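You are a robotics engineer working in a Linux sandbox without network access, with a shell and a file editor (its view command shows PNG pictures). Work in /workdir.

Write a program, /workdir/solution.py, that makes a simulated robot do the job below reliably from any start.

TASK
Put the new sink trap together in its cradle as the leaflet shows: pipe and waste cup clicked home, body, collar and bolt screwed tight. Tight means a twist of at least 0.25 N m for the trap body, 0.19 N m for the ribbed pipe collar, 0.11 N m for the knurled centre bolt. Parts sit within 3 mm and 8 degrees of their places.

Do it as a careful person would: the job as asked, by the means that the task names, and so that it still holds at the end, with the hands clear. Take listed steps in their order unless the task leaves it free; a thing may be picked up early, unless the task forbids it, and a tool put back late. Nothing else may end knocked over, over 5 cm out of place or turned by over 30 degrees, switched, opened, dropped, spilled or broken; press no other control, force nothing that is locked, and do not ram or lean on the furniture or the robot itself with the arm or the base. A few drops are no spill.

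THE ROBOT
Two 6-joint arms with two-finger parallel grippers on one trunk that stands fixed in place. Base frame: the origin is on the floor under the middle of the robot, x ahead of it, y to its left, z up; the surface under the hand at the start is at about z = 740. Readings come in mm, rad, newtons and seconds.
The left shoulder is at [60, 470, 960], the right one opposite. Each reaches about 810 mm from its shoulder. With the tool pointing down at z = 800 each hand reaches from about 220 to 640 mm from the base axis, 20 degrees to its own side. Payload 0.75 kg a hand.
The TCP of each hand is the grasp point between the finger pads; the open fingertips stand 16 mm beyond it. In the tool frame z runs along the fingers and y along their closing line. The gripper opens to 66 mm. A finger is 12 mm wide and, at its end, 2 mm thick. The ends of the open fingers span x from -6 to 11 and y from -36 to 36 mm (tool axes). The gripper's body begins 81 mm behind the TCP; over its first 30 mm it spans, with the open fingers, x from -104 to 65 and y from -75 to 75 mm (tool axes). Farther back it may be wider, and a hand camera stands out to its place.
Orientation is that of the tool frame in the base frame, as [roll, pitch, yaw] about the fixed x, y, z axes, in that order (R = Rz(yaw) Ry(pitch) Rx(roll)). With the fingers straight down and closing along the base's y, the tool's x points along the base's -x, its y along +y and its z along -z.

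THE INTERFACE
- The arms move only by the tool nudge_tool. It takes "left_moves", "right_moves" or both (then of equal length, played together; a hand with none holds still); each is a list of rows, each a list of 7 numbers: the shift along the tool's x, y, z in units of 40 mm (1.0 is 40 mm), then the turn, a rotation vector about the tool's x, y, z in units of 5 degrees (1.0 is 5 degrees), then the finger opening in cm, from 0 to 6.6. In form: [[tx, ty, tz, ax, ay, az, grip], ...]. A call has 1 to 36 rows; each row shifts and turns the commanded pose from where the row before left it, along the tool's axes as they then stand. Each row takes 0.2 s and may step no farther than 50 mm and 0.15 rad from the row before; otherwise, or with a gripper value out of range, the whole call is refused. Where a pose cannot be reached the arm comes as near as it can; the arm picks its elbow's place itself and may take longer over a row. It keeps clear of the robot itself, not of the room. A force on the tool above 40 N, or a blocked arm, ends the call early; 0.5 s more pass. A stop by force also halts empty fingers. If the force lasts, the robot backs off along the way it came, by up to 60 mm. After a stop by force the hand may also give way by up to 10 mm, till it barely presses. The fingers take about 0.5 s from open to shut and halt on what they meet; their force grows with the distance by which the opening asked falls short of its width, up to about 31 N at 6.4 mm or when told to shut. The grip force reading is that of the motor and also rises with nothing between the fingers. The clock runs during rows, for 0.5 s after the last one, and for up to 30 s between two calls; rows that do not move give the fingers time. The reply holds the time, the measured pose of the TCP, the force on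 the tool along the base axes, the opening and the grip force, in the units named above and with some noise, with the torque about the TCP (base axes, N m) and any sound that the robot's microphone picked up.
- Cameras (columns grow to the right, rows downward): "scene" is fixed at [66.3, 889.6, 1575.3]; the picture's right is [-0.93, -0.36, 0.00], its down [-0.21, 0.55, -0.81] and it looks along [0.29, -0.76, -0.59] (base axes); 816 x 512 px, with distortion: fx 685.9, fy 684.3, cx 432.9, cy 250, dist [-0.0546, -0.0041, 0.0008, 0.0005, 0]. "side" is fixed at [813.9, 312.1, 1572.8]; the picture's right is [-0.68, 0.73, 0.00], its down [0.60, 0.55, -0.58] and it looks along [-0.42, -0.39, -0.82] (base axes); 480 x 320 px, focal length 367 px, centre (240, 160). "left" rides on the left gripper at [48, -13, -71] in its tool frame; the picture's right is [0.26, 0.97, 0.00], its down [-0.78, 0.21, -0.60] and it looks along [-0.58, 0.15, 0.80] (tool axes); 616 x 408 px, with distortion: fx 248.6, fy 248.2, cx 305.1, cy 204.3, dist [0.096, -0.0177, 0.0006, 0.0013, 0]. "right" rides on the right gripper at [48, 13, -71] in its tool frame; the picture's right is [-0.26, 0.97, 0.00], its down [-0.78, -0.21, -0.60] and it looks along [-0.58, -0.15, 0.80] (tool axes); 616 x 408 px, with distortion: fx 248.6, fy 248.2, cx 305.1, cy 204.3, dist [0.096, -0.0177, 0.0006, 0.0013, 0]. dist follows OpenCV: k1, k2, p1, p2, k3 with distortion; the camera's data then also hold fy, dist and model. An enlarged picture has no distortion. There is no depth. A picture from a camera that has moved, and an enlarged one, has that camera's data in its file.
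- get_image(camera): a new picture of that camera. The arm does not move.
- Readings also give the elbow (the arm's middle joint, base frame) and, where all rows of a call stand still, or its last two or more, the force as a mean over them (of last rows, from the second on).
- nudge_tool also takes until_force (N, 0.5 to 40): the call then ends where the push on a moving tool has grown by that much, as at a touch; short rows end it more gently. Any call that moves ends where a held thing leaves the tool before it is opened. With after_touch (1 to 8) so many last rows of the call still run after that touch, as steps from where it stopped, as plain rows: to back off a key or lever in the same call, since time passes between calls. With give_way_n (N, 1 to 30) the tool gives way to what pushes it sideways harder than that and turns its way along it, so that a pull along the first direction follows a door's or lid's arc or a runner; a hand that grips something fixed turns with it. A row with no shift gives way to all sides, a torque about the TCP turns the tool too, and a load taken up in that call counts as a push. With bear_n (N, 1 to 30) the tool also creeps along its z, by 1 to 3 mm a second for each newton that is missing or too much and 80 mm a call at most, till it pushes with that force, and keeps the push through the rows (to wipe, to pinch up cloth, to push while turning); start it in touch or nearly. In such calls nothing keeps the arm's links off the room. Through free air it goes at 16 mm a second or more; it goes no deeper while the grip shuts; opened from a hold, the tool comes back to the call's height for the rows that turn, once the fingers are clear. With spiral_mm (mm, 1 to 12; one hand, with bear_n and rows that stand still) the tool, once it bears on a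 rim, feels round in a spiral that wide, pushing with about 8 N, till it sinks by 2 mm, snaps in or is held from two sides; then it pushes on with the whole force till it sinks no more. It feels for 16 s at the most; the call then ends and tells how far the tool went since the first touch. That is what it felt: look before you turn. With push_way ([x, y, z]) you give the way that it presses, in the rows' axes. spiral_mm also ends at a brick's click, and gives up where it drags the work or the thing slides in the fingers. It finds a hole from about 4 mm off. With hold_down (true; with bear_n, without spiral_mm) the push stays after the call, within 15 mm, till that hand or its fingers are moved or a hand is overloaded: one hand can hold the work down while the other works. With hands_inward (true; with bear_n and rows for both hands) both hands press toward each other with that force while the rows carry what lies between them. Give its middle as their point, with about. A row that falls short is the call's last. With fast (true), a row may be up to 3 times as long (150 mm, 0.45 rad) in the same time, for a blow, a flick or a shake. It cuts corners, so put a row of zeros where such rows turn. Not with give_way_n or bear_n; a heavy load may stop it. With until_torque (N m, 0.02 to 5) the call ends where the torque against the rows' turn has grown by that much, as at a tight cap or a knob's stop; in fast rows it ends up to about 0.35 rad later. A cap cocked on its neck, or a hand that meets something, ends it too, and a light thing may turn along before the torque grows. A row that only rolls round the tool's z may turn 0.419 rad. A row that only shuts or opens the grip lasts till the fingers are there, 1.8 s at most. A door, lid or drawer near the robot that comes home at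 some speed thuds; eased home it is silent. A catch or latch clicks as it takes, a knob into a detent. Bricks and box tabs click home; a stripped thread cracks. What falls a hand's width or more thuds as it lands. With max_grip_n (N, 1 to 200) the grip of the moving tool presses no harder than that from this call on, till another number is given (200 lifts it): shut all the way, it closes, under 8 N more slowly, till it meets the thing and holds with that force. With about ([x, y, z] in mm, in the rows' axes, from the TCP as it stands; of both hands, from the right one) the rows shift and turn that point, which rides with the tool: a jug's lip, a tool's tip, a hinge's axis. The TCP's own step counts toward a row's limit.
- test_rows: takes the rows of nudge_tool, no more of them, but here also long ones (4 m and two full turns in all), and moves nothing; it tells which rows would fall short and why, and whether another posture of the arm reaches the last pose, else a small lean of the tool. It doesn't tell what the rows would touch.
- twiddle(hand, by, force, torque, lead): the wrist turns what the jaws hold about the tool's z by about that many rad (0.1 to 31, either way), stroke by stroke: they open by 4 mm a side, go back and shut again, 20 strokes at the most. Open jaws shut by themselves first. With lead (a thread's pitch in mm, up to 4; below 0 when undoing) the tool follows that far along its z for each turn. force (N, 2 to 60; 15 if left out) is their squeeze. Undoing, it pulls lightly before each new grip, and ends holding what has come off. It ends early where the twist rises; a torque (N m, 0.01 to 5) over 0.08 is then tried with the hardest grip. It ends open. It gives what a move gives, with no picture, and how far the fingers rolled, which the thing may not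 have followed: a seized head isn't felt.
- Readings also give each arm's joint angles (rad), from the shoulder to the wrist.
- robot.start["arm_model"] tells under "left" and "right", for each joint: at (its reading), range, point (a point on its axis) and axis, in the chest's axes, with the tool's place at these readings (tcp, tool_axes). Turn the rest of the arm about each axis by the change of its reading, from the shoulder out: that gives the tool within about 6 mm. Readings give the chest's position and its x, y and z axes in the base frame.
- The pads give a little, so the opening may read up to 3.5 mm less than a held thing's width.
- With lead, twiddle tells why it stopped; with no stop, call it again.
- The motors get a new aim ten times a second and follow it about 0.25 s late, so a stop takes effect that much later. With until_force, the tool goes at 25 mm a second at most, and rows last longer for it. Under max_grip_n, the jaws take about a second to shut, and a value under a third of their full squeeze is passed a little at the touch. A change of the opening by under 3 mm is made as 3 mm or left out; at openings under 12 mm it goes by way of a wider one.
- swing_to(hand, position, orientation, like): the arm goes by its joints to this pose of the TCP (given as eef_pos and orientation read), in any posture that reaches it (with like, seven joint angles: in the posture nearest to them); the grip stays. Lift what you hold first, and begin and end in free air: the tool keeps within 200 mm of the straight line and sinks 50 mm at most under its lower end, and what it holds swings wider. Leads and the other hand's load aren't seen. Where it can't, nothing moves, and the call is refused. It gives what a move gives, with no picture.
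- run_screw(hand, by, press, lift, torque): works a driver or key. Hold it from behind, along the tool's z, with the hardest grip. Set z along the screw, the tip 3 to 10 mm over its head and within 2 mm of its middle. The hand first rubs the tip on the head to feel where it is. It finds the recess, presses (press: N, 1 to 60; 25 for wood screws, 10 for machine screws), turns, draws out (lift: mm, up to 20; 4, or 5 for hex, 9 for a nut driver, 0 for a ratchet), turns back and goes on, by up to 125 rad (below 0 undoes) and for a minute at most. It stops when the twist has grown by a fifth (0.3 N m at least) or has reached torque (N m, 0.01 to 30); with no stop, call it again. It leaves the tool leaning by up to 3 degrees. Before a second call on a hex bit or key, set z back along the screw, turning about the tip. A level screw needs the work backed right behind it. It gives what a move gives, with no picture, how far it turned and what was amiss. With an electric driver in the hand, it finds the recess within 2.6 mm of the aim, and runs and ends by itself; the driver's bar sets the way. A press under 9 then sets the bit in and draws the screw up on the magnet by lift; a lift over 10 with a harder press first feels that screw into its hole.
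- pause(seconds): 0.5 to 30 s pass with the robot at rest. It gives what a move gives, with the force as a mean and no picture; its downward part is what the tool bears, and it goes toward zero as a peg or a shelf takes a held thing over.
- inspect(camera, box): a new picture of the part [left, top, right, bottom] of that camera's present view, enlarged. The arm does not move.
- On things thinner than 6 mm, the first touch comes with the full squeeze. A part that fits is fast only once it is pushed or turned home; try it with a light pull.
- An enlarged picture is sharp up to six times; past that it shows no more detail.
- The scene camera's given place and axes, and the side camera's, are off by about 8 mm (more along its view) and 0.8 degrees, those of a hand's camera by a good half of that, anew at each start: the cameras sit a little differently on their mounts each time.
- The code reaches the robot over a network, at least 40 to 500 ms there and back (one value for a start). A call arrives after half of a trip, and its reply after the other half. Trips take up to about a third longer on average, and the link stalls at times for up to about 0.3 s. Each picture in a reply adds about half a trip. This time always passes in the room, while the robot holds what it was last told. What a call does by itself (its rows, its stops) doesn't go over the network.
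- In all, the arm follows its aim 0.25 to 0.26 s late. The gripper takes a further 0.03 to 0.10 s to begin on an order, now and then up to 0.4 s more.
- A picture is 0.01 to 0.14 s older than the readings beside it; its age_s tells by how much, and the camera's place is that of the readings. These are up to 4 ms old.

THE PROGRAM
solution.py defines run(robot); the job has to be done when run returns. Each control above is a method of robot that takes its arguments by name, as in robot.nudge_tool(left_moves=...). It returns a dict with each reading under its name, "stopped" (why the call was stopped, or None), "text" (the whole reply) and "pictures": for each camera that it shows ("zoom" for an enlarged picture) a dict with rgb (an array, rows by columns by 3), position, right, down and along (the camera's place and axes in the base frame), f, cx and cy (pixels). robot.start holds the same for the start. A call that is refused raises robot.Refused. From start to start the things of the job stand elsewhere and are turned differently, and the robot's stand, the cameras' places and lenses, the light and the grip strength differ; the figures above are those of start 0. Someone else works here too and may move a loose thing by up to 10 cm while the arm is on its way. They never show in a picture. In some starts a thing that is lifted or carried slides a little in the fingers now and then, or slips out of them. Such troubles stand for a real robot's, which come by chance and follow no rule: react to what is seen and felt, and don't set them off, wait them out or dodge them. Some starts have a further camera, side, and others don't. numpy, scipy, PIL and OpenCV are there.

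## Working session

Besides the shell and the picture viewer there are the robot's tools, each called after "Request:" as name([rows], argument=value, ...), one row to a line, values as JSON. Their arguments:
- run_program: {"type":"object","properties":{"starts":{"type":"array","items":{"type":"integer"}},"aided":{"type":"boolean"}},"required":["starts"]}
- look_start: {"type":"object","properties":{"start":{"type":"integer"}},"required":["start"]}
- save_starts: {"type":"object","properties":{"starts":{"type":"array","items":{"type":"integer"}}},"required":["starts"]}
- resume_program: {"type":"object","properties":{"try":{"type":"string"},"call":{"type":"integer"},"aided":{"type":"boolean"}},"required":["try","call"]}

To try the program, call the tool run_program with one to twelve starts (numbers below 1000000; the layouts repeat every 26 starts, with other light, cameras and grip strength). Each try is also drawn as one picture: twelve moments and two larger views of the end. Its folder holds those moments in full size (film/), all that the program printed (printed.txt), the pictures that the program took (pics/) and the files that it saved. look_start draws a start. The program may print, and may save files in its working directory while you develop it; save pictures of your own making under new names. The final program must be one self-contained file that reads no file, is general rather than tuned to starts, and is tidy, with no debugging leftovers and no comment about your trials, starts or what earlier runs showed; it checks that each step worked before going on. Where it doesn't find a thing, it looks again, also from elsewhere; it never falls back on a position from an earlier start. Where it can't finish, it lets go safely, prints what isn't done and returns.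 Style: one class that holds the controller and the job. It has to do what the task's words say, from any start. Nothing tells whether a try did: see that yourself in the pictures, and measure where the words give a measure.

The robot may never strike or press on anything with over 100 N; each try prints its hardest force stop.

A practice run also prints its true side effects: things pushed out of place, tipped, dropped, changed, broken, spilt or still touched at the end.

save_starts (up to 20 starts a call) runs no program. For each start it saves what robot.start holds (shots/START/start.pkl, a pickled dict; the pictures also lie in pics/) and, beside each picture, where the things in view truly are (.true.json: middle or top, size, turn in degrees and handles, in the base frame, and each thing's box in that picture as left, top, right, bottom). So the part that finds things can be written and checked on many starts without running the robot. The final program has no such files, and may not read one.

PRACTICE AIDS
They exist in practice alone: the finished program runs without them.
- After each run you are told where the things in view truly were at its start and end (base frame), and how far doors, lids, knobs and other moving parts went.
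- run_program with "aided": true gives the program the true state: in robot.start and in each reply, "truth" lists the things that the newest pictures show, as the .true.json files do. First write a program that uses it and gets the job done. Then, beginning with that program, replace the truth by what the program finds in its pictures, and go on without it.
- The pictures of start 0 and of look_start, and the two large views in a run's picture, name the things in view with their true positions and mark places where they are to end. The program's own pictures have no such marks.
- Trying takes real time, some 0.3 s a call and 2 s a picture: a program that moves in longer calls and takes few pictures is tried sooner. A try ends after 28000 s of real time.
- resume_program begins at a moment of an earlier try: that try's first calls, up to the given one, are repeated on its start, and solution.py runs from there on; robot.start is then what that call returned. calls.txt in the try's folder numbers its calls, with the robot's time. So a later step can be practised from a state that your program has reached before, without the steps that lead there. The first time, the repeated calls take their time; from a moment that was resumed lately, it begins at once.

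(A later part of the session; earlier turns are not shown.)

```bash
cd /workdir; cat src/i_job.py
```

```text
    # -------- handling

    def check(self, camera, name):
        """Whether a close picture shows a part about where it is believed to be."""
        return self.see(self.look(camera, self.corners(name)), name)

    def look_at_trap(self, camera, name):
        """A close picture of a part at the trap, from which the trap is placed anew."""
        points = np.r_[self.corners('trap'), self.corners(name)]
        view = self.look(camera, points[points[:, 2] > self.where(name)[2, 3] - 90], 16)
        self.loosen_board(0.3)
        self.loosen('trap', (0.3, 0.3, 0.05), 0.15)
        if not self.see(view, 'trap') and self.compare(view, 'trap').count > 60:
            self.loosen_board(4)
            self.see(view, 'trap')
        return view

    def check_at_trap(self, camera, name):
        return self.see(self.look_at_trap(camera, name), name)

    def close_on(self, hand, name):
        """Grip a part, gently at first if the other hand holds the work, and make sure that it is between the fingers."""
        width = PARTS[name].width
        if self.arms[OTHER[hand]].opening == 0:
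            self.set_fingers(hand, 0, 5)
        self.set_fingers(hand, 0)
        if not max(width - 4, 1) < self.arms[hand].gap < width + 2:
            raise Setback(f'the fingers did not close on the {name}')

    def release(self, hand):
        """Note that a hand no longer holds its part."""
        arm = self.arms[hand]
        name, at = arm.held, self.where(arm.held)
        arm.held, self.solids[name] = None, SHAPES[name]
        self.assume(name, at, freedom(1.5, 3, 2 * (name == 'body')))

    def open_from(self, hand, name):
        """Ease off and let go of a part."""
        arm = self.arms[hand]
        if arm.held:
            self.release(hand)
        self.bear(hand, self.tool(hand)[None], 0)
        self.set_fingers(hand, 13 if name in BY_THE_WALL else self.opening(name))
        arm.aim = arm.q + slack(arm.q, arm.sides)

    def withdraw(self, hand):
        self.glide(hand, self.stand_off(self.tool(hand)), relax=True)

    def take(self, hand, name, grip):
        """Pick a part up with a grip, unless a close look shows that it lies otherwise than was planned for."""
        arm = self.arms[hand]
        arm.opening = self.opening(name)
        self.travel(hand, self.stand_off(self.frames[name] @ grip), rest=2)
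        self.loosen(name, (2, 2, 0.5), 1 if lean(self.frames[name]) < 2 * DEG else 5, 3 * (name == 'body'))
        for share in (0.35, 0):
            if not self.check(hand, name):
                raise Setback(f'the {name} is not where it was')
            if not np.isfinite(self.handling_costs(hand, name, self.frames[name], grip[None], self.obstacles([name]))[0]):
                return
            self.glide(hand, self.stand_off(self.frames[name] @ grip, share), 8, rest=2)
        if not self.settle(hand, self.frames[name] @ grip):
            raise Setback(f'the fingers did not get round the {name}')
        self.close_on(hand, name)
        self.assume(name, inverse(self.tool(hand)) @ self.frames[name], freedom(1.5, 4, 3 * (name == 'body')))
        arm.held = name
        if name == 'washer':
            self.solids[name] = placed(SHAPES[name], inverse(self.frames[name]) @ SQUASHED @ self.frames[name])
        self.glide(hand, shifted(self.tool(hand), 30 * Z))
        if not self.check(hand, name):
            raise Setback(f'the {name} did not come up')

    def placing(self, hand, name, at=None):
        """The turn about its own axis with which the held part is best brought to a pose or onto the trap, and what
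        speaks against it."""
        part, rise = PARTS[name], 30
        if at is None:
            at, rise = self.on_axis(name, part.drop + 1.5), part.entry - part.drop + 20
        spins = spun(Z, np.r_[0, 3, -3] * DEG if name == 'body' else AZIMUTHS)
        costs = self.handling_costs(hand, name, at, spins @ inverse(self.frames[name]), self.obstacles(), rise, leniency=3)
        best = 0 if name == 'body' and np.isfinite(costs[0]) else costs.argmin()
        return Record(spin=spins[best], cost=costs[best])

    def put_down(self, hand, name, planned=None):
        """Set the held part down on the board, in the pose planned for it or in the one that suits best."""
        at = planned
        if at is None or not np.isfinite(self.placing(hand, name, at).cost):
            at = min(self.stops(name), key=lambda stop: self.placing(hand, name, stop).cost, default=None)
        if at is None or not np.isfinite(self.placing(hand, name, at).cost):
            raise Setback(f'there is no place for the {name}')
        at = at @ self.placing(hand, name, at).spin
        self.travel(hand, shifted(at, 25 * Z) @ inverse(self.frames[name]), rest=2)
        self.loosen(name, 0.5, 2, 1 * (name == 'body'))
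        self.see(self.look(hand), 'board')
        if not self.check(hand, name):
            raise Setback(f'the {name} has left the hand')
        self.glide(hand, shifted(at, 7 * Z) @ inverse(self.frames[name]), 5)
        foot = self.where(name)[:3, 3] - (self.corners(name)[:, 2].min() - BOARD_Z + 1) * Z
        self.lower(hand, self.frames[name][:3, 3], foot, 20)
        self.open_from(hand, name)
        self.withdraw(hand)
        if not self.check(hand, name):
            raise Setback(f'the {name} did not stay where it was put')

    def fetch(self, name, aside=False):
        """Get a part into a hand so that it can be fitted, or only set it aside."""
        stop = None
        for _ in range(10):
            hand = self.holder(name)
            if hand and not aside and stop is None and np.isfinite(self.placing(hand, name).cost):
                return
            if hand:
                self.put_down(hand, name, stop)
                if aside:
                    return
            if name not in self.frames:
                raise Setback(f'the {name} is not to be found')
            plan = self.plan(name, aside)
            if plan.cost > HARD and not aside and self.unblock(name, plan.cost):
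                continue
            if not np.isfinite(plan.cost):
                raise Setback(f'there is no way to take the {name}')
            stop = plan.stop
            self.failed_grips.append((name, plan.hand, plan.grip[:3, 2]))
            self.take(plan.hand, name, plan.grip)
            self.failed_grips.pop()
        raise Setback(f'the {name} could not be taken')

    def set_aside(self, name):
        self.persist(name, lambda: self.fetch(name, aside=True))

    def unblock(self, name, cost):
        """Set aside a neighbour that makes a part hard to handle, if there is one."""
        places = np.array([self.where(thing)[:2, 3] for thing in (name, 'trap')])
        for other in self.things(but=[name, 'trap']):
            if norm(self.where(other)[:2, 3] - places).min() < 130 and \
                    self.plan(name, ignored=[other]).cost < cost - 2 * DETOUR and self.plan(other, aside=True).cost < cost:
                self.set_aside(other)
                return True
        return False

    def clear_the_way(self):
        """While the trap is still low, set aside what the spout would hit and what would be hard to get at later."""
        for name in list(PARTS)[2:]:
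            if name in self.frames:
                corners = carry(inverse(self.frames['trap']), self.corners(name))
                hit = ((norm(corners[:, :2]) < 74) & (corners[:, 2] > 55)).any()
                cost = np.inf if hit else self.plan(name, ignored=parts_before(name), ahead=True).cost
                if cost > HARD and self.plan(name, aside=True).cost < cost - DETOUR:
                    self.set_aside(name)

    # -------- fitting

    def offset(self, name):
        """How high a part's foot is on the trap's axis, how far beside it, and how much the part leans."""
        local = inverse(self.frames['trap']) @ self.where(name)
        return local[2, 3], norm(local[:2, 3]), lean(local)

    def engaged(self, name):
        height, beside, tilt = self.offset(name)
        return beside < 6 and tilt < 25 * DEG and PARTS[name].seat - 4 < height < PARTS[name].entry + 12

    def seated(self, name):
        height, beside, tilt = self.offset(name)
        return abs(height - PARTS[name].seat) < 1.3 and beside < 2.5 and tilt < 2.5 * DEG

    def approach(self, hand, name, tools):
        """Bring a hand to the first of the poses it will work in at the trap, and the other to watch from the side."""
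        self.travel(hand, tools[0], rest=2, relax=True)
        busy = [solid for q in self.posture(hand, np.array(tools)) for solid in self.arm_solids(hand, q, OPEN)]
        self.face(OTHER[hand], self.on_axis(name, PARTS[name].drop)[:3, 3], 260, 17 * DEG, busy, make_way=False)

    def hold_cup(self, hand, hold):
        """Grip the cup from the side."""
        def tool():
            return self.on_axis(None, STEADYING) @ hold

        self.arms[hand].opening = OPEN
        self.travel(hand, self.backed(tool(), 55), rest=2)
        for back in (25, 0):
            self.look_at_trap(hand, 'trap')
            self.glide(hand, self.backed(tool(), back), 8, rest=2)
        self.settle(hand, tool())
        self.close_on(hand, 'cup')
        self.follow(hand, self.arms[hand].q[None], rest=0, relax=True)

    def check_beside(self, hand, name):
        """Check a part at the trap with the other hand's camera, else with the hand's own."""
        return any(self.check_at_trap(camera, name) for camera in (OTHER[hand], hand))

    def insert(self, hand, name):
        """Line the held part up over the trap, lower it in and let go."""
        part, watcher = PARTS[name], OTHER[hand]
        spin = self.placing(hand, name).spin

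        def tool_at(height):
            return self.on_axis(name, height) @ spin @ inverse(self.frames[name])

        def lower_to(height, gate):
            return self.lower(hand, self.frames[name][:3, 3], self.on_axis(name, height)[:3, 3], gate)

        self.approach(hand, name, [tool_at(part.entry + 24), tool_at(part.drop), self.stand_off(tool_at(part.entry))])
        for _ in range(4):
            self.loosen(name, 1, 3, 2 * (name == 'body'))
            if not any([self.check_at_trap(camera, name) for camera in (hand, watcher)]):
                raise Setback(f'the {name} has left the hand')
            self.glide(hand, tool_at(part.entry + 8), 5, rest=2)
            self.loosen(name, 0.2, 0.3)
            self.check_beside(hand, name)
            if name in BY_THE_WALL:
                # The fingertips have to stay above the rim, or they would push it over as they open.
                tips = carry(inverse(self.frames[name]), [(-2, 0, 16), (8, 0, 16)])[:, 2].min()
                lower_to(part.entry + 1.2 - tips, 0)
                break
            height = max(part.drop, part.entry - 6)
            lower_to(height, part.entry - height)
            self.loosen(name, 0.7, 2)
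            if self.check_beside(hand, name) and self.offset(name)[0] < part.entry - 1.5 and self.offset(name)[1] < 3:
                lower_to(part.drop, 99)
                break
            self.glide(hand, shifted(self.tool(hand), 22 * Z), 5, rest=2)
        else:
            raise Setback(f'the {name} does not go in')
        self.open_from(hand, name)
        self.withdraw(hand)
        self.confirm(hand, name, part.rest)

    def confirm(self, hand, name, expected):
        if not self.find_on_trap(name, (OTHER[hand], hand), expected):
            raise Setback(f'the {name} is not on the trap')

    def find_on_trap(self, name, cameras, expected, least=0.45):
        """Whether a part is on the trap, and how far it has gone onto it."""
        part = PARTS[name]
        yaw = spun(Z, heading(self.where(name)[:3, 0]) - heading(self.on_axis(name, 0)[:3, 0]))
        self.assume(name, self.on_axis(name, expected) @ yaw, freedom((0.7, 0.7, 1), 1, 4 * (name == 'body')))
        views = [self.look_at_trap(camera, name) for camera in cameras]
        trials = []
        for height in np.r_[expected, np.arange(part.seat, part.entry + 4, 7)]:
            self.assume(name, self.on_axis(name, height) @ yaw,
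                        freedom((1, 1, 3.5), 6, 6 * (name == 'body')) * (0.4 if height == expected else 1))
            found = self.compare(views[0], name)
            self.assume(name, found.pose, freedom(0.7, 1.5, 3 * (name == 'body')))
            trials.append(((found.score + self.compare(views[1], name).score) / 2, found.pose))
            if trials[-1][0] > part.clear:
                break
        self.assume(name, max(trials, key=lambda trial: trial[0])[1], freedom(0.7, 1.5, 3 * (name == 'body')))
        return any([self.see(view, name, least) for view in views]) and self.engaged(name)

    def tamp(self, name, wider):
        """Push a part that hangs askew down to its seat with both fingertips, opened wider than usual by so much.
        The gasket can only catch on the cup's flat rim, and is pinched into line with the cup instead."""
        part, top, up = PARTS[name], SHAPES[name][0].corners[:, 1].max(), self.where(name)[:3, 2]
        pinch, gap = name == 'gasket', min(TAMPING[name] + wider, OPEN)
        tips = np.array([3, 0, 10] if pinch else [8, 0, 16])
        poses = spun(Z, AZIMUTHS) @ tool_axes(0, np.arange(10, 56, 5)[:, None] * DEG) @ pose(-tips)

        def ends():
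            return self.on_axis(None, self.offset(name)[0] + top + 15), self.on_axis(None, part.seat + (0 if pinch else top + 1))

        high, low = ends()
        costs = np.array([sum(self.awkwardness(hand, at @ poses, min(gap + 6, OPEN), self.obstacles([name]), -2)
                              for at in (high, low)) for hand in HANDS])
        costs += 12 * ((low @ poses)[..., :3, 1] @ unit(np.cross(Z, up))) ** 2
        if not np.isfinite(costs.min()):
            raise Setback(f'there is no room to work on the {name}')
        side, *index = np.unravel_index(costs.argmin(), costs.shape)
        hand, tool = HANDS[side], poses[tuple(index)]
        self.arms[hand].opening = gap
        self.approach(hand, name, [shifted(high @ tool, 15 * Z), low @ tool, self.stand_off(high @ tool)])
        self.check_at_trap(hand, name)
        high, low = ends()
        self.glide(hand, high @ tool, 5, rest=2)
        self.lower(hand, tips, low[:3, 3], high[2, 3] - low[2, 3] - 8)
        if pinch:
            self.set_fingers(hand, 0, 8)
            self.set_fingers(hand, OPEN)
        self.glide(hand, high @ tool, 5)
        self.withdraw(hand)
        self.confirm(hand, name, part.seat)

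    def press(self, hand, name):
        """Push a gripped part down, a little harder each time, till all has clicked home that should have."""
        goal, force = shifted(self.tool(hand), -1.5 * Z), 2
        while self.clicks < clicks_due(name) and force < 26:
            force += 2
            self.bear(hand, np.array([goal, goal]), force)
        if force > 2:
            self.bear(hand, np.array([goal, goal]), np.array([force / 2, 1]))
        return self.clicks >= clicks_due(name)

    def stroke(self, hand, name, angle, idle, enough, careful):
        """Turn a gripped part clockwise by an angle; whether two readings in a row showed enough twist on the way.
        Idle collects the torques of turning freely."""
        part, start, at = PARTS[name], self.tool(hand), self.on_axis(name, self.offset(name)[0])
        done, twists = 0.0, [0.0, 0.0]
        self.bear(hand, start[None], 4)
        while (done < angle - 1e-6 or twists[-1] > enough) and min(twists[-2:]) <= enough:
            step = (1 if twists[-1] > enough else 3 if twists[-1] > 0.08 else 7.5) * DEG if careful else angle - done
            angles = -np.linspace(done, done + step, int(step / (6 * DEG)) + 2)[1:]
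            path = [shifted(turned(start, a * at[:3, 2], at[:3, 3]), part.pitch * a / (2 * np.pi) * Z) for a in angles]
            if not self.bear(hand, np.array(path), 4):
                raise Setback(f'the hand was held up while turning the {name}')
            done += step
            torque = self.reply[hand + '_ft_torque'][2]
            twists.append(torque - np.median(idle))
            if twists[-1] < 0.06:
                idle.append(torque)
        change = turn_vector(self.tool(hand) @ inverse(start))[2]
        self.frames[name] = self.frames[name] @ pose(part.pitch * change / (2 * np.pi) * Z, turn(change * Z))
        self.loosen(name, 0.15, 0.2, 2 * (name == 'body'))
        return min(twists[-2:]) > enough

    def screw(self, hand, name, grips, twist):
        """Screw a part down, stroke by stroke; whether it came to a twist. It stops if a click comes undone."""
        part, idle, angle, clicks = PARTS[name], [IDLE_TORQUE] * 2, (len(grips) - 1) * AZIMUTHS[1], self.clicks
        for count in range(int(1.6 * (self.offset(name)[0] - part.seat) / part.pitch * 2 * np.pi / angle) + 8):
            left = self.offset(name)[0] - part.seat - part.pitch * angle / (2 * np.pi)
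            tight = self.stroke(hand, name, angle, idle, twist + SURPLUS, careful=left < 0.4 + 0.27 * part.pitch)
            if tight or self.clicks < clicks:
                return tight
            self.open_from(hand, name)
            tools = self.on_axis(None, self.offset(name)[0]) @ grips[::-1]
            self.follow(hand, self.posture(hand, tools), rest=2)
            if count % 3 == 1:
                self.loosen(name, (0.2, 0.2, 0.6), 0.3)
                if not self.check_beside(hand, name):
                    raise Setback(f'the {name} is not on its thread')
            if self.arms[OTHER[hand]].opening == 0:
                self.settle(hand, self.on_axis(None, self.offset(name)[0]) @ grips[0], 0.8)
            self.close_on(hand, name)
        return False

    def fasten(self, name, twist, steady=False):
        """Take a part that rests on the trap, and click it home or screw it down to a twist, if need be with the cup
        held steady."""
        plans = [self.sweep(hand, name, hold) for hand in HANDS for hold in (self.cup_holds(OTHER[hand]) if steady else [None])]
        plan = min(plans, key=lambda plan: plan.cost, default=Record(cost=np.inf))
        if not np.isfinite(plan.cost):
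            raise Setback(f'there is no room to work on the {name}')
        hand, other, grips, at = plan.hand, OTHER[plan.hand], plan.grips, self.on_axis(None, self.offset(name)[0])
        self.arms[hand].opening = self.opening(name)
        if steady:
            self.hold_cup(other, plan.hold.pose)
            self.travel(hand, self.stand_off(at @ grips[0]), make_way=False, rest=2)
        else:
            self.approach(hand, name, np.r_[self.stand_off(at @ grips[[0, -1]]), at @ grips[::3]])
        self.check_at_trap(hand, name)
        tool = self.on_axis(None, self.offset(name)[0]) @ grips[0]
        self.glide(hand, tool, 8, rest=2)
        self.settle(hand, tool, 0.8 if steady else 1.2)
        self.close_on(hand, name)
        tight = name in CLICKED or self.screw(hand, name, grips, twist)
        if steady:
            self.set_fingers(other, OPEN)
        home = name in ('body', 'collar') or self.press(hand, name)
        self.open_from(hand, name)
        self.withdraw(hand)
        if steady:
            self.glide(other, self.backed(self.tool(other), 55), relax=True)
        self.confirm(hand, name, PARTS[name].seat)
        if not (tight and home):
            raise Setback(f'the {name} did not become fast')

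    def join(self, name):
        """Make a part that sits in its place a piece of the trap."""
        if not self.seated(name):
            raise Setback(f'the {name} is not in its place')
        yaw = heading((inverse(self.frames['trap']) @ self.frames.pop(name))[:3, 0])
        self.solids['trap'] = self.solids['trap'] + placed(SHAPES[name], pose(PARTS[name].seat * Z, turn(yaw * Z)))
        self.done.append(name)
        self.clicks = min(self.clicks, clicks_due(name))

    def install(self, name):
        """Do whatever is still to be done about a part."""
        if name not in self.frames or self.holder(name) or not self.engaged(name):
            self.fetch(name)
            self.insert(self.holder(name), name)
        if name in TAMPING:
            for wider in (0, 1.5, -1):
                if not self.seated(name):
                    self.tamp(name, wider)
        else:
            if name == 'bolt':
                self.fasten(name, SNUG)
            self.fasten(name, PARTS[name].twist, steady=name == 'bolt')
        self.join(name)

    # -------- setbacks, and the job as a whole

    def back_off(self, hand):
        """Let go of what a hand doesn't carry, and draw it back from whatever it is close to."""
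        arm = self.arms[hand]
        if arm.held and arm.gap < max(PARTS[arm.held].width - 8, 1):
            self.release(hand)
        if not arm.held and arm.opening == 0:
            self.bear(hand, self.tool(hand)[None], 0)
            self.set_fingers(hand, arm.gap + 12)
        if self.room(hand, arm.q[None]).min() < 15:
            tool = self.tool(hand)
            self.glide(hand, shifted(tool, 35 * Z) if arm.held else self.stand_off(tool), relax=True)

    def regain(self, hand, name):
        """Place a part anew that may have slid in the fingers; if it can't be made out there, lay it on the board."""
        for shift, tilt in ((2, 5), (4, 12), (8, 25)):
            self.loosen(name, shift, tilt, tilt * (name == 'body'))
            if self.check(hand, name):
                return
        for stop in sorted(self.stops(name), key=lambda stop: self.placing(hand, name, stop).cost)[:3]:
            if self.reach(hand, shifted(stop, 15 * Z) @ self.placing(hand, name, stop).spin @ inverse(self.frames[name])):
                self.open_from(hand, name)
                self.withdraw(hand)
                return

    def recover(self, name):
        """Get the hands clear after a setback, and see where the part in question is now."""
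        for hand in HANDS:
            self.back_off(hand)
        if self.holder(name):
            self.regain(self.holder(name), name)
        if self.holder(name):
            return
        if name in self.frames and name not in self.done and parts_before(name) == self.done and self.offset(name)[1] < 60:
            last = self.frames[name]
            for hand, steepness in zip(HANDS, (20, 35)):
                self.face(hand, self.on_axis(name, PARTS[name].drop)[:3, 3], 260, steepness * DEG)
            if self.find_on_trap(name, HANDS, PARTS[name].rest, PARTS[name].clear - 0.08):
                return
            self.frames[name] = last
        self.find(name)

    def persist(self, name, step):
        """Take a step with a part, and try again from wherever a setback leaves it."""
        for attempt in range(8):
            try:
                if attempt:
                    self.recover(name)
                return step()
            except (Setback, self.robot.Refused) as setback:
                print(f'Setback: {setback}.')
        raise Setback(f'the {name} could not be dealt with')

    def stand_down(self):
        """Put down what is held, and take the hands clear."""
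        for hand, arm in self.arms.items():
            try:
                self.back_off(hand)
                if arm.held:
                    self.put_down(hand, arm.held)
                self.travel(hand, PARKED[hand], relax=True)
            except (Setback, self.robot.Refused) as setback:
                print(f'The {hand} hand is not parked: {setback}.')

    def work(self):
        try:
            self.find_board()
            self.survey(SEARCH_ORDER)
            self.clear_the_way()
            for name in PARTS:
                self.persist(name, lambda: self.install(name))
        except (Setback, self.robot.Refused) as setback:
            print(f'Giving up: {setback}.')
        self.stand_down()
        missing = [name for name in PARTS if name not in self.done]
        print('Not done: ' + ', '.join(missing) + '.' if missing else 'The trap is put together.')


def run(robot):
    TrapFitter(robot).work()
```

```bash
cd /workdir; cat dev/lab.py dev/res.py; cat solution.py; ls runs/061_start121 | head -50
```

```text
"""Development helpers: a subclass with logging."""
from common import *
import re,traceback
NM={'red bowl seal':'seal','blue pipe washer':'washer','black waste gasket':'gasket','trap bowl':'trap','trap body':'body','tail pipe':'pipe','ribbed pipe collar':'collar','waste cup':'cup','waste flange':'flange','knurled centre bolt':'bolt','domed stopper':'stopper','teal trap board':'board'}
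def layout(s): return {NM.get(k,k):t for k,t in truth(s%26).items()}
class Lab(TrapFitter):
    n=0; pictures=True; calls=0
    def log(self,*a): print('%4d %5.0f'%(self.calls,self.reply['t']),*a,flush=True)
    def rel(self,T): return carry(inverse(self.frames['board']),T[:3,3]).round(1)
    def compare(self,view,name):
        self.last=f=super().compare(view,name); return f
    def see(self,view,name,*a,**k):
        ok=super().see(view,name,*a,**k); f=self.last; T=self.where(name)
        self.log('  see' if ok else '  MISS',name,view.camera,'%.2f n%d st%.1f'%(f.score,f.count,f.strain),'at',T[:3,3].round(1) if name=='board' else self.rel(T),'tilt',(T[:2,2]/DEG).round(1),'yaw %.1f'%(heading(T[:3,0])/DEG) if name in('body','board','trap') else '','#%d'%(self.n+1))
        self.shot(view,[name],('' if ok else 'MISS ')+name); return ok
    def shot(self,view,names,text=''):
        self.n+=1
        if not self.pictures: return
        self.orient(view); im=draw(view,[placed(self.solids[n],self.seen_at(n,view)) for n in names],self.in_the_way(view,names[0]),text=' '*12+text,spacing=7)
        cv2.imwrite('dbg_%03d.jpg'%self.n,im)
    def take_in(self,reply):
        super().take_in(reply)
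        if self.tz is not None: self.tz.append(reply)
        if reply is not self.robot.start:
            self.calls+=1; extra=[l for l in reply['text'].split('\n') if l and not l.startswith(('left_','right_','t:','chest','left joints','right joints','stops so far'))]
            if extra: self.log('  !',*extra)
    def look(self,*a,**k):
        self.calls+=1; return super().look(*a,**k)
    def state(self):
        d={k:v for k,v in vars(self).items() if k not in('robot','last')}
        for v in d['first_views'].values(): v.cache={}
        return d
    def save(self,path,**more): pickle.dump(dict(self.state(),**more),open(path,'wb'))
    @classmethod
    def resume(cls,robot,path):
        L=cls.__new__(cls); vars(L).update(pickle.load(open(path,'rb'))); L.robot=robot or Record(start=None)
        L.failed_grips=getattr(L,'failed_grips',[]); L.random=np.random.default_rng(0); L.clicks=getattr(L,'clicks',len(set(CLICKED)&set(L.done))); L.solids.update({k:v for k,v in SHAPES.items() if not L.holder(k)}); return L
    def st(self,hand):
        r=self.reply; return 'gap %.1f gf %.0f F %s Tz %.2f tcp %s'%(r[hand+'_finger_gap'],r[hand+'_grip_force'],r[hand+'_contact_force'],r[hand+'_ft_torque'][2],self.rel(self.tool(hand)))
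    def close_on(self,hand,name):
        try: super().close_on(hand,name)
        finally:
            if not getattr(self,'quiet',0): self.log('  shut',hand,name,self.st(hand))
    def open_from(self,hand,name):
        if self.arms[hand].held: self.log('  open',hand,name,'at',self.rel(self.where(name)),self.st(hand))
        super().open_from(hand,name)
    def plan(self,name,*a,**k):
        p=super().plan(name,*a,**k)
        self.log('plan',name,a,k,'NONE' if not np.isfinite(p.cost) else '%s %.1f t%d'%(p.hand,p.cost,round((np.pi-lean(p.grip))/DEG)*(1 if p.grip[2,0]<=0 else -1))+(' via(%d,%d%s)'%(*self.rel(p.stop)[:2],' lying' if lean(p.stop)>.5 else '') if p.stop is not None else ''))
        return p
    def settle(self,hand,goal,*a,**k):
        self.tr=[]; self.pt=(np.zeros(3),goal[:3,3]); ok=super().settle(hand,goal,*a,**k); m=difference(goal,self.tool(hand)); self.pt=None
        self.log('  settle',ok,' '.join(self.tr),m[:3].round(1),'%.1fdeg'%(norm(m[3:])/DEG)); return ok
    def stroke(self,hand,name,angle,idle,enough,careful):
        self.quiet=1; self.tz=[]; t=super().stroke(hand,name,angle,idle,enough,careful); T=self.where(name)
        self.log('  stroke',name,'%.0f'%(angle/DEG),'z %.1f'%self.offset(name)[0],'yaw %.0f'%(heading(T[:3,0])/DEG),'gap',self.arms[hand].gap,' '.join('%d'%round(100*r[hand+'_ft_torque'][2]) for r in self.tz[1:]),'idle %.2f'%np.median(idle),t); self.tz=None; return t
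    tz=None
    def install(self,name):
        self.quiet=0; self.tries=getattr(self,'tries',0)+1; self.save('at_%04d_%s.pkl'%(self.calls,name)); self.log('=====',name); super().install(name)
    def recover(self,name):
        self.save('at_%04d_%s_recover.pkl'%(self.calls,name)); self.log('RECOVER',name); super().recover(name)
    def set_aside(self,name): self.log('ASIDE',name); super().set_aside(name)
    def hold_cup(self,hand,hold):
        super().hold_cup(hand,hold); self.log('  hold',hand,self.tool(hand)[:3,2],self.st(hand))
    def sweep(self,hand,name,hold=None):
        p=super().sweep(hand,name,hold)
        if hold: return p
        self.log('  sweep',hand,'%.1f'%p.cost,'' if not np.isfinite(p.cost) else '%d t%.0f az%.0f'%(len(p.grips),180-lean(p.grips[0])/DEG,heading(p.grips[0][:3,2])/DEG)); return p
    def reach(self,hand,goal,*a,**k):
        ok=super().reach(hand,goal,*a,**k)
        if not ok: self.log('  NOWAY',hand,self.rel(goal))
        return ok
    def join(self,name):
        self.quiet=0; self.log('join',name,np.round(self.offset(name),2)); super().join(name)
    def recognise(self,name,views,spots):
        self.trials=[]; ok=super().recognise(name,views,spots); self.log('recognise',name,ok,' '.join(self.trials[:6]),len(self.trials)); return ok
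    def try_out(self,name,at,views):
        r=super().try_out(name,at,views); getattr(self,'trials',[]).append('%.2f@(%d,%d)T%d'%(r.score,*self.rel(r.pose)[:2],lean(r.pose)/DEG)); return r
    def press(self,hand,name):
        c=self.calls; ok=super().press(hand,name); self.log('  press',ok,2+2*(self.calls-c-1),'N',self.st(hand)); return ok
    def lower(self,hand,point,goal,gate):
        self.tr=[]; self.pt=(point,goal); r=super().lower(hand,point,goal,gate); self.pt=None
        e=carry(self.tool(hand),point)-goal
        self.log('  lower gate %.1f:'%gate,' '.join(self.tr),'-> %.1f/%.1f'%(norm(e[:2]),e[2]),'F',self.reply[hand+'_contact_force'],'gap',self.arms[hand].gap); return r
    pt=None
    def steer(self,hand,shift):
        if self.pt: e=carry(self.tool(hand),self.pt[0])-self.pt[1]; self.tr.append('%.1f/%.1f'%(norm(e[:2]),e[2]))
        super().steer(hand,shift)
    def tamp(self,name,wider):
        self.log('tamp',name,np.round(self.offset(name),2)); super().tamp(name,wider)
"""Resume helper: picks the saved state whose joint readings match robot.start."""
from lab import *
def pick(robot,pattern):
    best=None
    for f in glob.glob('/workdir/runs/'+pattern):
        d=pickle.load(open(f,'rb')); r=d['reply']
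        e=sum(np.abs(np.array(r[h+'_eef_pos'])-robot.start[h+'_eef_pos']).sum() for h in HANDS)+abs(r['t']-robot.start['t'])*.01
        if best is None or e<best[0]: best=e,f
    print('resume',best); return best[1]
def logged(L,job):
    out=sys.stdout; sys.stdout=open('log.txt','w'); t=time.process_time()
    try: job(L)
    except Setback as e: L.log('SETBACK',e); print('SETBACK',e)
    finally: sys.stdout.close(); sys.stdout=out
    lines=open('log.txt').read().split('\n')
    print(len(L.done),'done;',' '.join(l[:60] for l in lines if l.startswith(('Setback','SETBACK','Giving','The left','The right')))[:500],'cpu %d'%(time.process_time()-t))
def go(robot,pattern,job): logged(Lab.resume(robot,pick(robot,pattern)),job)
def whole(robot): logged(Lab(robot),Lab.work)
def rest(L):
    for name in PARTS:
        if name not in L.done: L.persist(name,lambda:L.install(name))
    L.stand_down()
import sys; sys.path.insert(0,'/workdir/dev')
from res import *
def job(L):
    h='left'; name='washer'
    def measure(tag):
        v=L.look(h,L.corners(name)); out=[]
        for k in (0.85,0.88,0.91,0.94,0.97,1.0):
            L.solids[name]=placed(SHAPES[name],inverse(L.frames[name])@np.diag((1,k,1,1))@L.frames[name]); L.loosen(name,.7,2); f=L.compare(v,name); out.append('%.2f'%f.score)
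        L.log(tag,L.st(h),out); L.solids[name]=SHAPES[name]; L.shot(v,[name],tag)
    L.fetch(name)
    measure('full')
    for f in (12,8,5,3,2,1.2):
        L.set_fingers(h,0,f); L.robot.pause(seconds=1); measure('f%g'%f)
    L.set_fingers(h,0,3)
    # servo data
    data=[]; old=L.play
    def play(hand,aims,**o):
        a=L.arms[hand]; rec=dict(hand=hand,aim0=a.aim.copy(),q0=a.q.copy(),t0=L.reply['t'],aims=np.array(aims),sides=a.sides.copy()); r=old(hand,aims,**o); rec.update(q1=a.q.copy(),t1=L.reply['t']); data.append(rec); return r
    L.play=play; rng=np.random.default_rng(1)
    for hand,az,tilt,pos in (('left',-.7,.6,(500,60,1010)),('left',-.7,.4,(480,160,880)),('right',.7,.6,(500,-60,1010)),('right',.5,.4,(400,-260,880))):
        g=pose(pos)@tool_axes(az,tilt); L.travel(hand,g,rest=2)
        for k in range(8):
            goal=shifted(g,rng.normal(size=3)*2.5)
            for j in range(6):
                miss=goal[:3,3]-L.tool(hand)[:3,3]; L.steer(hand,.7*miss/max(1,norm(miss)/3))
    pickle.dump(data,open('servo.pkl','wb'))
def run(robot): go(robot,'061_start107/at_0245_washer.pkl',job)
at_0029_seal.pkl
at_0042_seal_recover.pkl
at_0047_seal.pkl
at_0070_body.pkl
at_0075_body_recover.pkl
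at_0078_body.pkl
at_0221_pipe.pkl
at_0270_washer.pkl
at_0301_collar.pkl
at_0454_cup.pkl
at_0505_gasket.pkl
at_0527_flange.pkl
at_0564_bolt.pkl
at_0867_stopper.pkl
calls.txt
dbg_001.jpg
dbg_002.jpg
dbg_003.jpg
dbg_004.jpg
dbg_005.jpg
dbg_006.jpg
dbg_007.jpg
dbg_008.jpg
dbg_009.jpg
dbg_010.jpg
dbg_011.jpg
dbg_012.jpg
dbg_013.jpg
dbg_014.jpg
dbg_015.jpg
dbg_016.jpg
dbg_017.jpg
dbg_018.jpg
dbg_019.jpg
dbg_020.jpg
dbg_021.jpg
dbg_022.jpg
dbg_023.jpg
dbg_024.jpg
dbg_025.jpg
dbg_026.jpg
dbg_027.jpg
dbg_028.jpg
dbg_029.jpg
dbg_030.jpg
dbg_031.jpg
dbg_032.jpg
dbg_033.jpg
dbg_034.jpg
dbg_035.jpg
```

```bash
cd /workdir; sed -n 1,175p runs/061_start121/log.txt | cut -c1-220 | grep -v "see board" | sed -n 30,140p
```

```text
  29    51   see flange right 0.73 n263 st0.1 at [ -84.3 -379.8   -5.1] tilt [ -0.3 -12.2]  #38
  29    51   see flange right 0.71 n302 st0.3 at [ -84.3 -379.8   -5.3] tilt [ -0.1 -12.2]  #39
  29    51 recognise flange True 0.72@(-84,-379)T12 1
  29    51   see stopper right 0.86 n164 st0.1 at [  41.1 -176.1   -0.6] tilt [-0. -0.]  #40
  29    51   see stopper right 0.79 n181 st1.7 at [  41.2 -176.3   -0.6] tilt [ 0. -0.]  #41
  29    51 recognise stopper True 0.82@(41,-176)T0 1
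  29    51 plan pipe () {'ignored': ['seal', 'body'], 'ahead': True} right 2.4 t35
  29    51 plan washer () {'ignored': ['seal', 'body', 'pipe'], 'ahead': True} right 2.8 t25
  29    51 plan collar () {'ignored': ['seal', 'body', 'pipe', 'washer'], 'ahead': True} right 2.2 t5
  29    51 plan cup () {'ignored': ['seal', 'body', 'pipe', 'washer', 'collar'], 'ahead': True} right 3.0 t20
  29    51 plan gasket () {'ignored': ['seal', 'body', 'pipe', 'washer', 'collar', 'cup'], 'ahead': True} right 2.4 t5
  29    51 plan flange () {'ignored': ['seal', 'body', 'pipe', 'washer', 'collar', 'cup', 'gasket'], 'ahead': True} right 3.2 t5
  29    51 plan bolt () {'ignored': ['seal', 'body', 'pipe', 'washer', 'collar', 'cup', 'gasket', 'flange'], 'ahead': True} right 5.4 t45
  29    51 plan stopper () {'ignored': ['seal', 'body', 'pipe', 'washer', 'collar', 'cup', 'gasket', 'flange', 'bolt'], 'ahead': True} right 2.1 t5
  29    51 ===== seal
  29    51 plan seal (False,) {} right 2.4 t10
  31    87   see seal right 0.80 n235 st2.0 at [-124.6  139.6    8.3] tilt [0.  0.1]  #42
  33    90   see seal right 0.80 n192 st1.1 at [-124.6  139.6    8.3] tilt [0.  0.1]  #43
  39    98   settle True 1.7/-0.2 1.2/-0.2 1.1/-0.5 1.2/-0.5 1.1/0.8 [0.6 0.1 0.9] 0.3deg
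  40    99   shut right seal gap 2.5 gf 29 F [1.5, 3.3, 0.6] Tz 0.08 tcp [-153.2  141.7   28.3]
  41   100   ! stopped in row 3 (right hand): the held thing left the tool; the commanded pose is now the measured one
  42   100   MISS seal right 0.21 n162 st41.6 at [-123.2  140.1   23.6] tilt [-0.1  0.4]  #44
Setback: the seal did not come up.
  42   100 RECOVER seal
  47   110   see seal right 0.83 n207 st0.2 at [-124.7  139.2    7.8] tilt [0.  0.1]  #45
  47   110 recognise seal True 0.82@(-124,139)T0 1
  47   110 ===== seal
  47   110 plan seal (False,) {} right 2.9 t20
  49   117   see seal right 0.82 n227 st0.5 at [-125.3  138.2    7.9] tilt [-0.2 -0. ]  #46
  51   120   see seal right 0.78 n185 st0.7 at [-125.2  138.2    7.9] tilt [-0.2  0. ]  #47
  53   123   settle True 1.5/0.7 [-0.8  0.2  0.2] 0.1deg
  54   124   shut right seal gap 3.4 gf 29 F [0.8, -1.3, 1.2] Tz 0.00 tcp [-126.5  109.9   25.1]
  56   126   see seal right 0.80 n153 st3.2 at [-122.8  136.9   37.8] tilt [-0.  -2.7]  #48
  59   138   see trap right 0.80 n256 st1.1 at [-0.2 -0.2 -0. ] tilt [-0. -0.] yaw -0.3 #49
  59   138   see seal right 0.84 n159 st4.8 at [-2.1  1.1 79.8] tilt [-0.1  3.7]  #50
  60   138   see trap left 0.65 n318 st0.5 at [-0.2 -0.1  0. ] tilt [-0. -0.] yaw -0.3 #51
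  60   138   see seal left 0.85 n216 st3.9 at [-1.9  0.8 80.1] tilt [-0.   3.8]  #52
  62   141   see trap left 0.64 n276 st0.5 at [-0.4  0.  -0. ] tilt [-0.  0.] yaw -0.3 #53
  62   141   see seal left 0.88 n216 st2.0 at [ 0.1 -0.8 63. ] tilt [0.2 0.4]  #54
  65   145   lower gate 0.0: 1.0/5.4 1.3/1.7 1.6/1.1 -> 0.3/-0.3 F [-0.8, -0.5, 1.4] gap 3.2
  65   145   open right seal at [-0.4  0.3 57.2] gap 3.2 gf 29 F [-0.8, -0.5, 1.4] Tz 0.03 tcp [ 19.  -18.6  74.8]
  69   150   see trap left 0.77 n291 st0.3 at [-0.4  0.1 -0. ] tilt [-0.1  0. ] yaw -0.3 #55
  70   150   see trap right 0.76 n290 st1.3 at [-0.3 -0.2 -0. ] tilt [-0.1 -0. ] yaw -0.3 #56
  70   150   see seal left 0.83 n59 st0.1 at [-0.3 -1.7 39.4] tilt [-0.1 -0.5]  #57
  70   150   see seal right 0.74 n59 st7.7 at [-0.3 -0.1 39.9] tilt [-0.1 -0.3]  #58
  70   150 join seal [39.93  0.32  0.  ]
  70   150 ===== body
  70   150 plan body (False,) {} right 4.7 t50
  73   166   see body right 0.47 n262 st0.8 at [-55.6 335.1   0.1] tilt [ 0.1 -0.1] yaw 8.6 #59
  75   169   MISS body right 0.33 n265 st4.5 at [-55.6 335.1   0.1] tilt [ 0.1 -0.1] yaw 8.6 #60
Setback: the body is not where it was.
  75   169 RECOVER body
  78   175   see body left 0.65 n479 st0.1 at [-55.5 335.6   0.6] tilt [-0.4  0. ] yaw 8.4 #61
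  78   175 recognise body True 0.65@(-55,335)T0 1
  78   175 ===== body
  78   175 plan body (False,) {} right 5.3 t-60
  81   188   see body right 0.56 n444 st0.6 at [-55.3 336.3   0.5] tilt [-0.1 -0.2] yaw 8.6 #62
  83   191   see body right 0.60 n442 st0.5 at [-55.4 336.2   0.4] tilt [-0.1 -0.1] yaw 8.7 #63
  84   194   settle True  [-0.  -0.1  0.3] 0.1deg
  85   196   shut right body gap 39.4 gf 29 F [-3.3, -4.2, 2.3] Tz -0.03 tcp [-56.3 330.   72.1]
  87   197   see body right 0.54 n390 st0.6 at [-55.4 335.8  27.6] tilt [-0.  -0.1] yaw 7.8 #64
  92   222   see trap right 0.74 n90 st3.2 at [-0.3 -0.3 -0. ] tilt [-0.1 -0. ] yaw -0.3 #65
  92   222   see body right 0.53 n397 st3.4 at [ 0.5  1.  81.6] tilt [-0.9 -0.3] yaw -84.4 #66
  93   222   see trap left 0.70 n375 st0.9 at [-0.3 -0.4 -0. ] tilt [-0.1 -0.2] yaw -0.3 #67
  93   222   MISS body left 0.41 n246 st4.7 at [ 0.5  0.9 81.6] tilt [-0.9 -0.3] yaw -84.4 #68
  95   225   see trap left 0.71 n287 st0.3 at [-0.3 -0.5 -0. ] tilt [-0.1 -0.2] yaw -0.3 #69
  95   225   see body left 0.49 n246 st5.3 at [ 1.1 -0.8 63.1] tilt [-0.2 -0.1] yaw -82.6 #70
 102   234   lower gate 3.0: 1.7/10.1 0.9/7.0 1.2/4.9 0.2/4.2 0.3/3.0 0.6/1.7 1.4/1.4 -> 0.3/-0.5 F [0.2, 0.1, 2.1] gap 39.4
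 103   234   see trap left 0.81 n167 st1.1 at [-0.5 -0.4 -0. ] tilt [-0.1 -0.2] yaw -0.3 #71
 103   234   see body left 0.55 n249 st2.8 at [-0.7 -0.1 52.8] tilt [0.1 0.3] yaw -82.0 #72
 103   234   lower gate 99.0:  -> 0.5/-0.2 F [0.2, 0.1, 2.1] gap 39.4
 103   234   open right body at [-0.7 -0.1 52.8] gap 39.4 gf 29 F [0.2, 0.1, 2.1] Tz 0.07 tcp [ -6.3  -0.2 126.7]
 107   239   see trap left 0.80 n168 st0.4 at [-0.4 -0.4 -0. ] tilt [-0.1 -0.2] yaw -0.3 #73
 108   239   see trap right 0.65 n110 st2.4 at [-0.3 -0.1 -0. ] tilt [ 0.  -0.1] yaw -0.3 #74
 108   239   see body left 0.54 n278 st0.0 at [-0.9  1.4 53.3] tilt [-0.   0.2] yaw -82.0 #75
 108   239   see body right 0.61 n418 st6.5 at [-0.6  0.3 53. ] tilt [ 0.2 -0.1] yaw -81.3 #76
 108   239   sweep left -2.3 6 t60 az-38
 108   239   sweep right -7.0 14 t0 az90
 111   249   MISS trap right 0.15 n128 st0.5 at [-0.4  0.2  0. ] tilt [ 0.  -0.1] yaw -0.3 #77
 111   249   MISS trap right 0.16 n124 st0.1 at [-0.4  0.2  0. ] tilt [ 0.  -0.1] yaw -0.3 #78
 111   249   see body right 0.69 n385 st0.3 at [-0.6  0.3 53. ] tilt [ 0.1 -0.2] yaw -81.3 #79
 114   255   settle True 0.8/-1.1 0.8/-1.2 [0.4 0.3 0.1] 0.2deg
 115   256   shut right body gap 39.6 gf 29 F [1.8, 1.2, 0.5] Tz 0.01 tcp [  0.4   3.  130.9]
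 117   261   stroke body 97 z 52.2 yaw -179 gap 39.6 7 idle 0.07 False
 123   275   stroke body 97 z 51.4 yaw 84 gap 40.0 6 idle 0.07 False
 127   281   see trap left 0.79 n164 st4.2 at [-0.4 -0.1  0.1] tilt [-0.  -0.3] yaw -0.3 #80
 127   281   see body left 0.62 n426 st3.0 at [-0.7  0.5 51.5] tilt [-0.1  0.1] yaw 85.8 #81
 130   289   stroke body 97 z 50.6 yaw -11 gap 40.0 3 idle 0.07 False
 136   303   stroke body 97 z 49.8 yaw -109 gap 39.6 7 idle 0.07 False
 142   316   stroke body 97 z 49.0 yaw 154 gap 40.1 6 idle 0.07 False
 146   323   see trap left 0.74 n150 st0.3 at [-0.4 -0.1  0.1] tilt [-0.1 -0.3] yaw -0.3 #82
 146   323   see body left 0.62 n483 st1.8 at [-0.5  0.4 48.6] tilt [-0.3 -0.3] yaw 154.6 #83
 149   330   stroke body 97 z 47.7 yaw 58 gap 40.0 3 idle 0.07 False
 155   344   stroke body 97 z 46.9 yaw -39 gap 39.6 5 idle 0.06 False
 161   357   stroke body 97 z 46.1 yaw -137 gap 39.8 3 idle 0.06 False
 165   364   see trap left 0.69 n111 st0.6 at [-0.4 -0.   0.1] tilt [ 0.  -0.3] yaw -0.3 #84
 165   364   see body left 0.60 n421 st1.7 at [-0.6  0.4 46. ] tilt [-0.1 -0.7] yaw -134.3 #85
 168   372   stroke body 97 z 45.1 yaw 129 gap 40.1 1 idle 0.06 False
 186   397   stroke body 97 z 44.3 yaw 31 gap 40.0 7 3 2 5 6 4 7 3 8 9 1 3 5 idle 0.05 False
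 204   422   stroke body 97 z 43.5 yaw -66 gap 39.6 6 6 2 4 2 3 8 6 7 5 6 2 6 idle 0.05 False
 208   428   see trap left 0.78 n98 st2.2 at [-0.4 -0.2  0.1] tilt [ 0.  -0.3] yaw -0.3 #86
 208   428   see body left 0.64 n398 st2.1 at [-0.6  0.6 43.9] tilt [-0.1 -1.3] yaw -65.9 #87
 216   439   stroke body 97 z 43.5 yaw -98 gap 39.6 9 7 5 31 41 44 idle 0.06 True
 220   444   see trap left 0.72 n99 st0.9 at [-0.3 -0.1  0.1] tilt [ 0.  -0.3] yaw -0.3 #88
 221   444   MISS trap right 0.13 n129 st5.7 at [-0.3 -0.1  0.1] tilt [ 0.  -0.3] yaw -0.3 #89
 221   444   MISS trap right 0.07 n137 st0.0 at [-0.3 -0.1  0.1] tilt [ 0.  -0.3] yaw -0.3 #90
 221   444   see body left 0.58 n398 st0.1 at [-0.6  1.7 43.6] tilt [-0.  -1.6] yaw -97.6 #91
 221   444   see body right 0.66 n387 st10.4 at [-0.6  1.6 43.7] tilt [-0.  -1.1] yaw -90.6 #92
 221   444 join body [43.55  1.88  0.02]
 221   444 ===== pipe
 221   444 plan pipe (False,) {} right 2.4 t35
```

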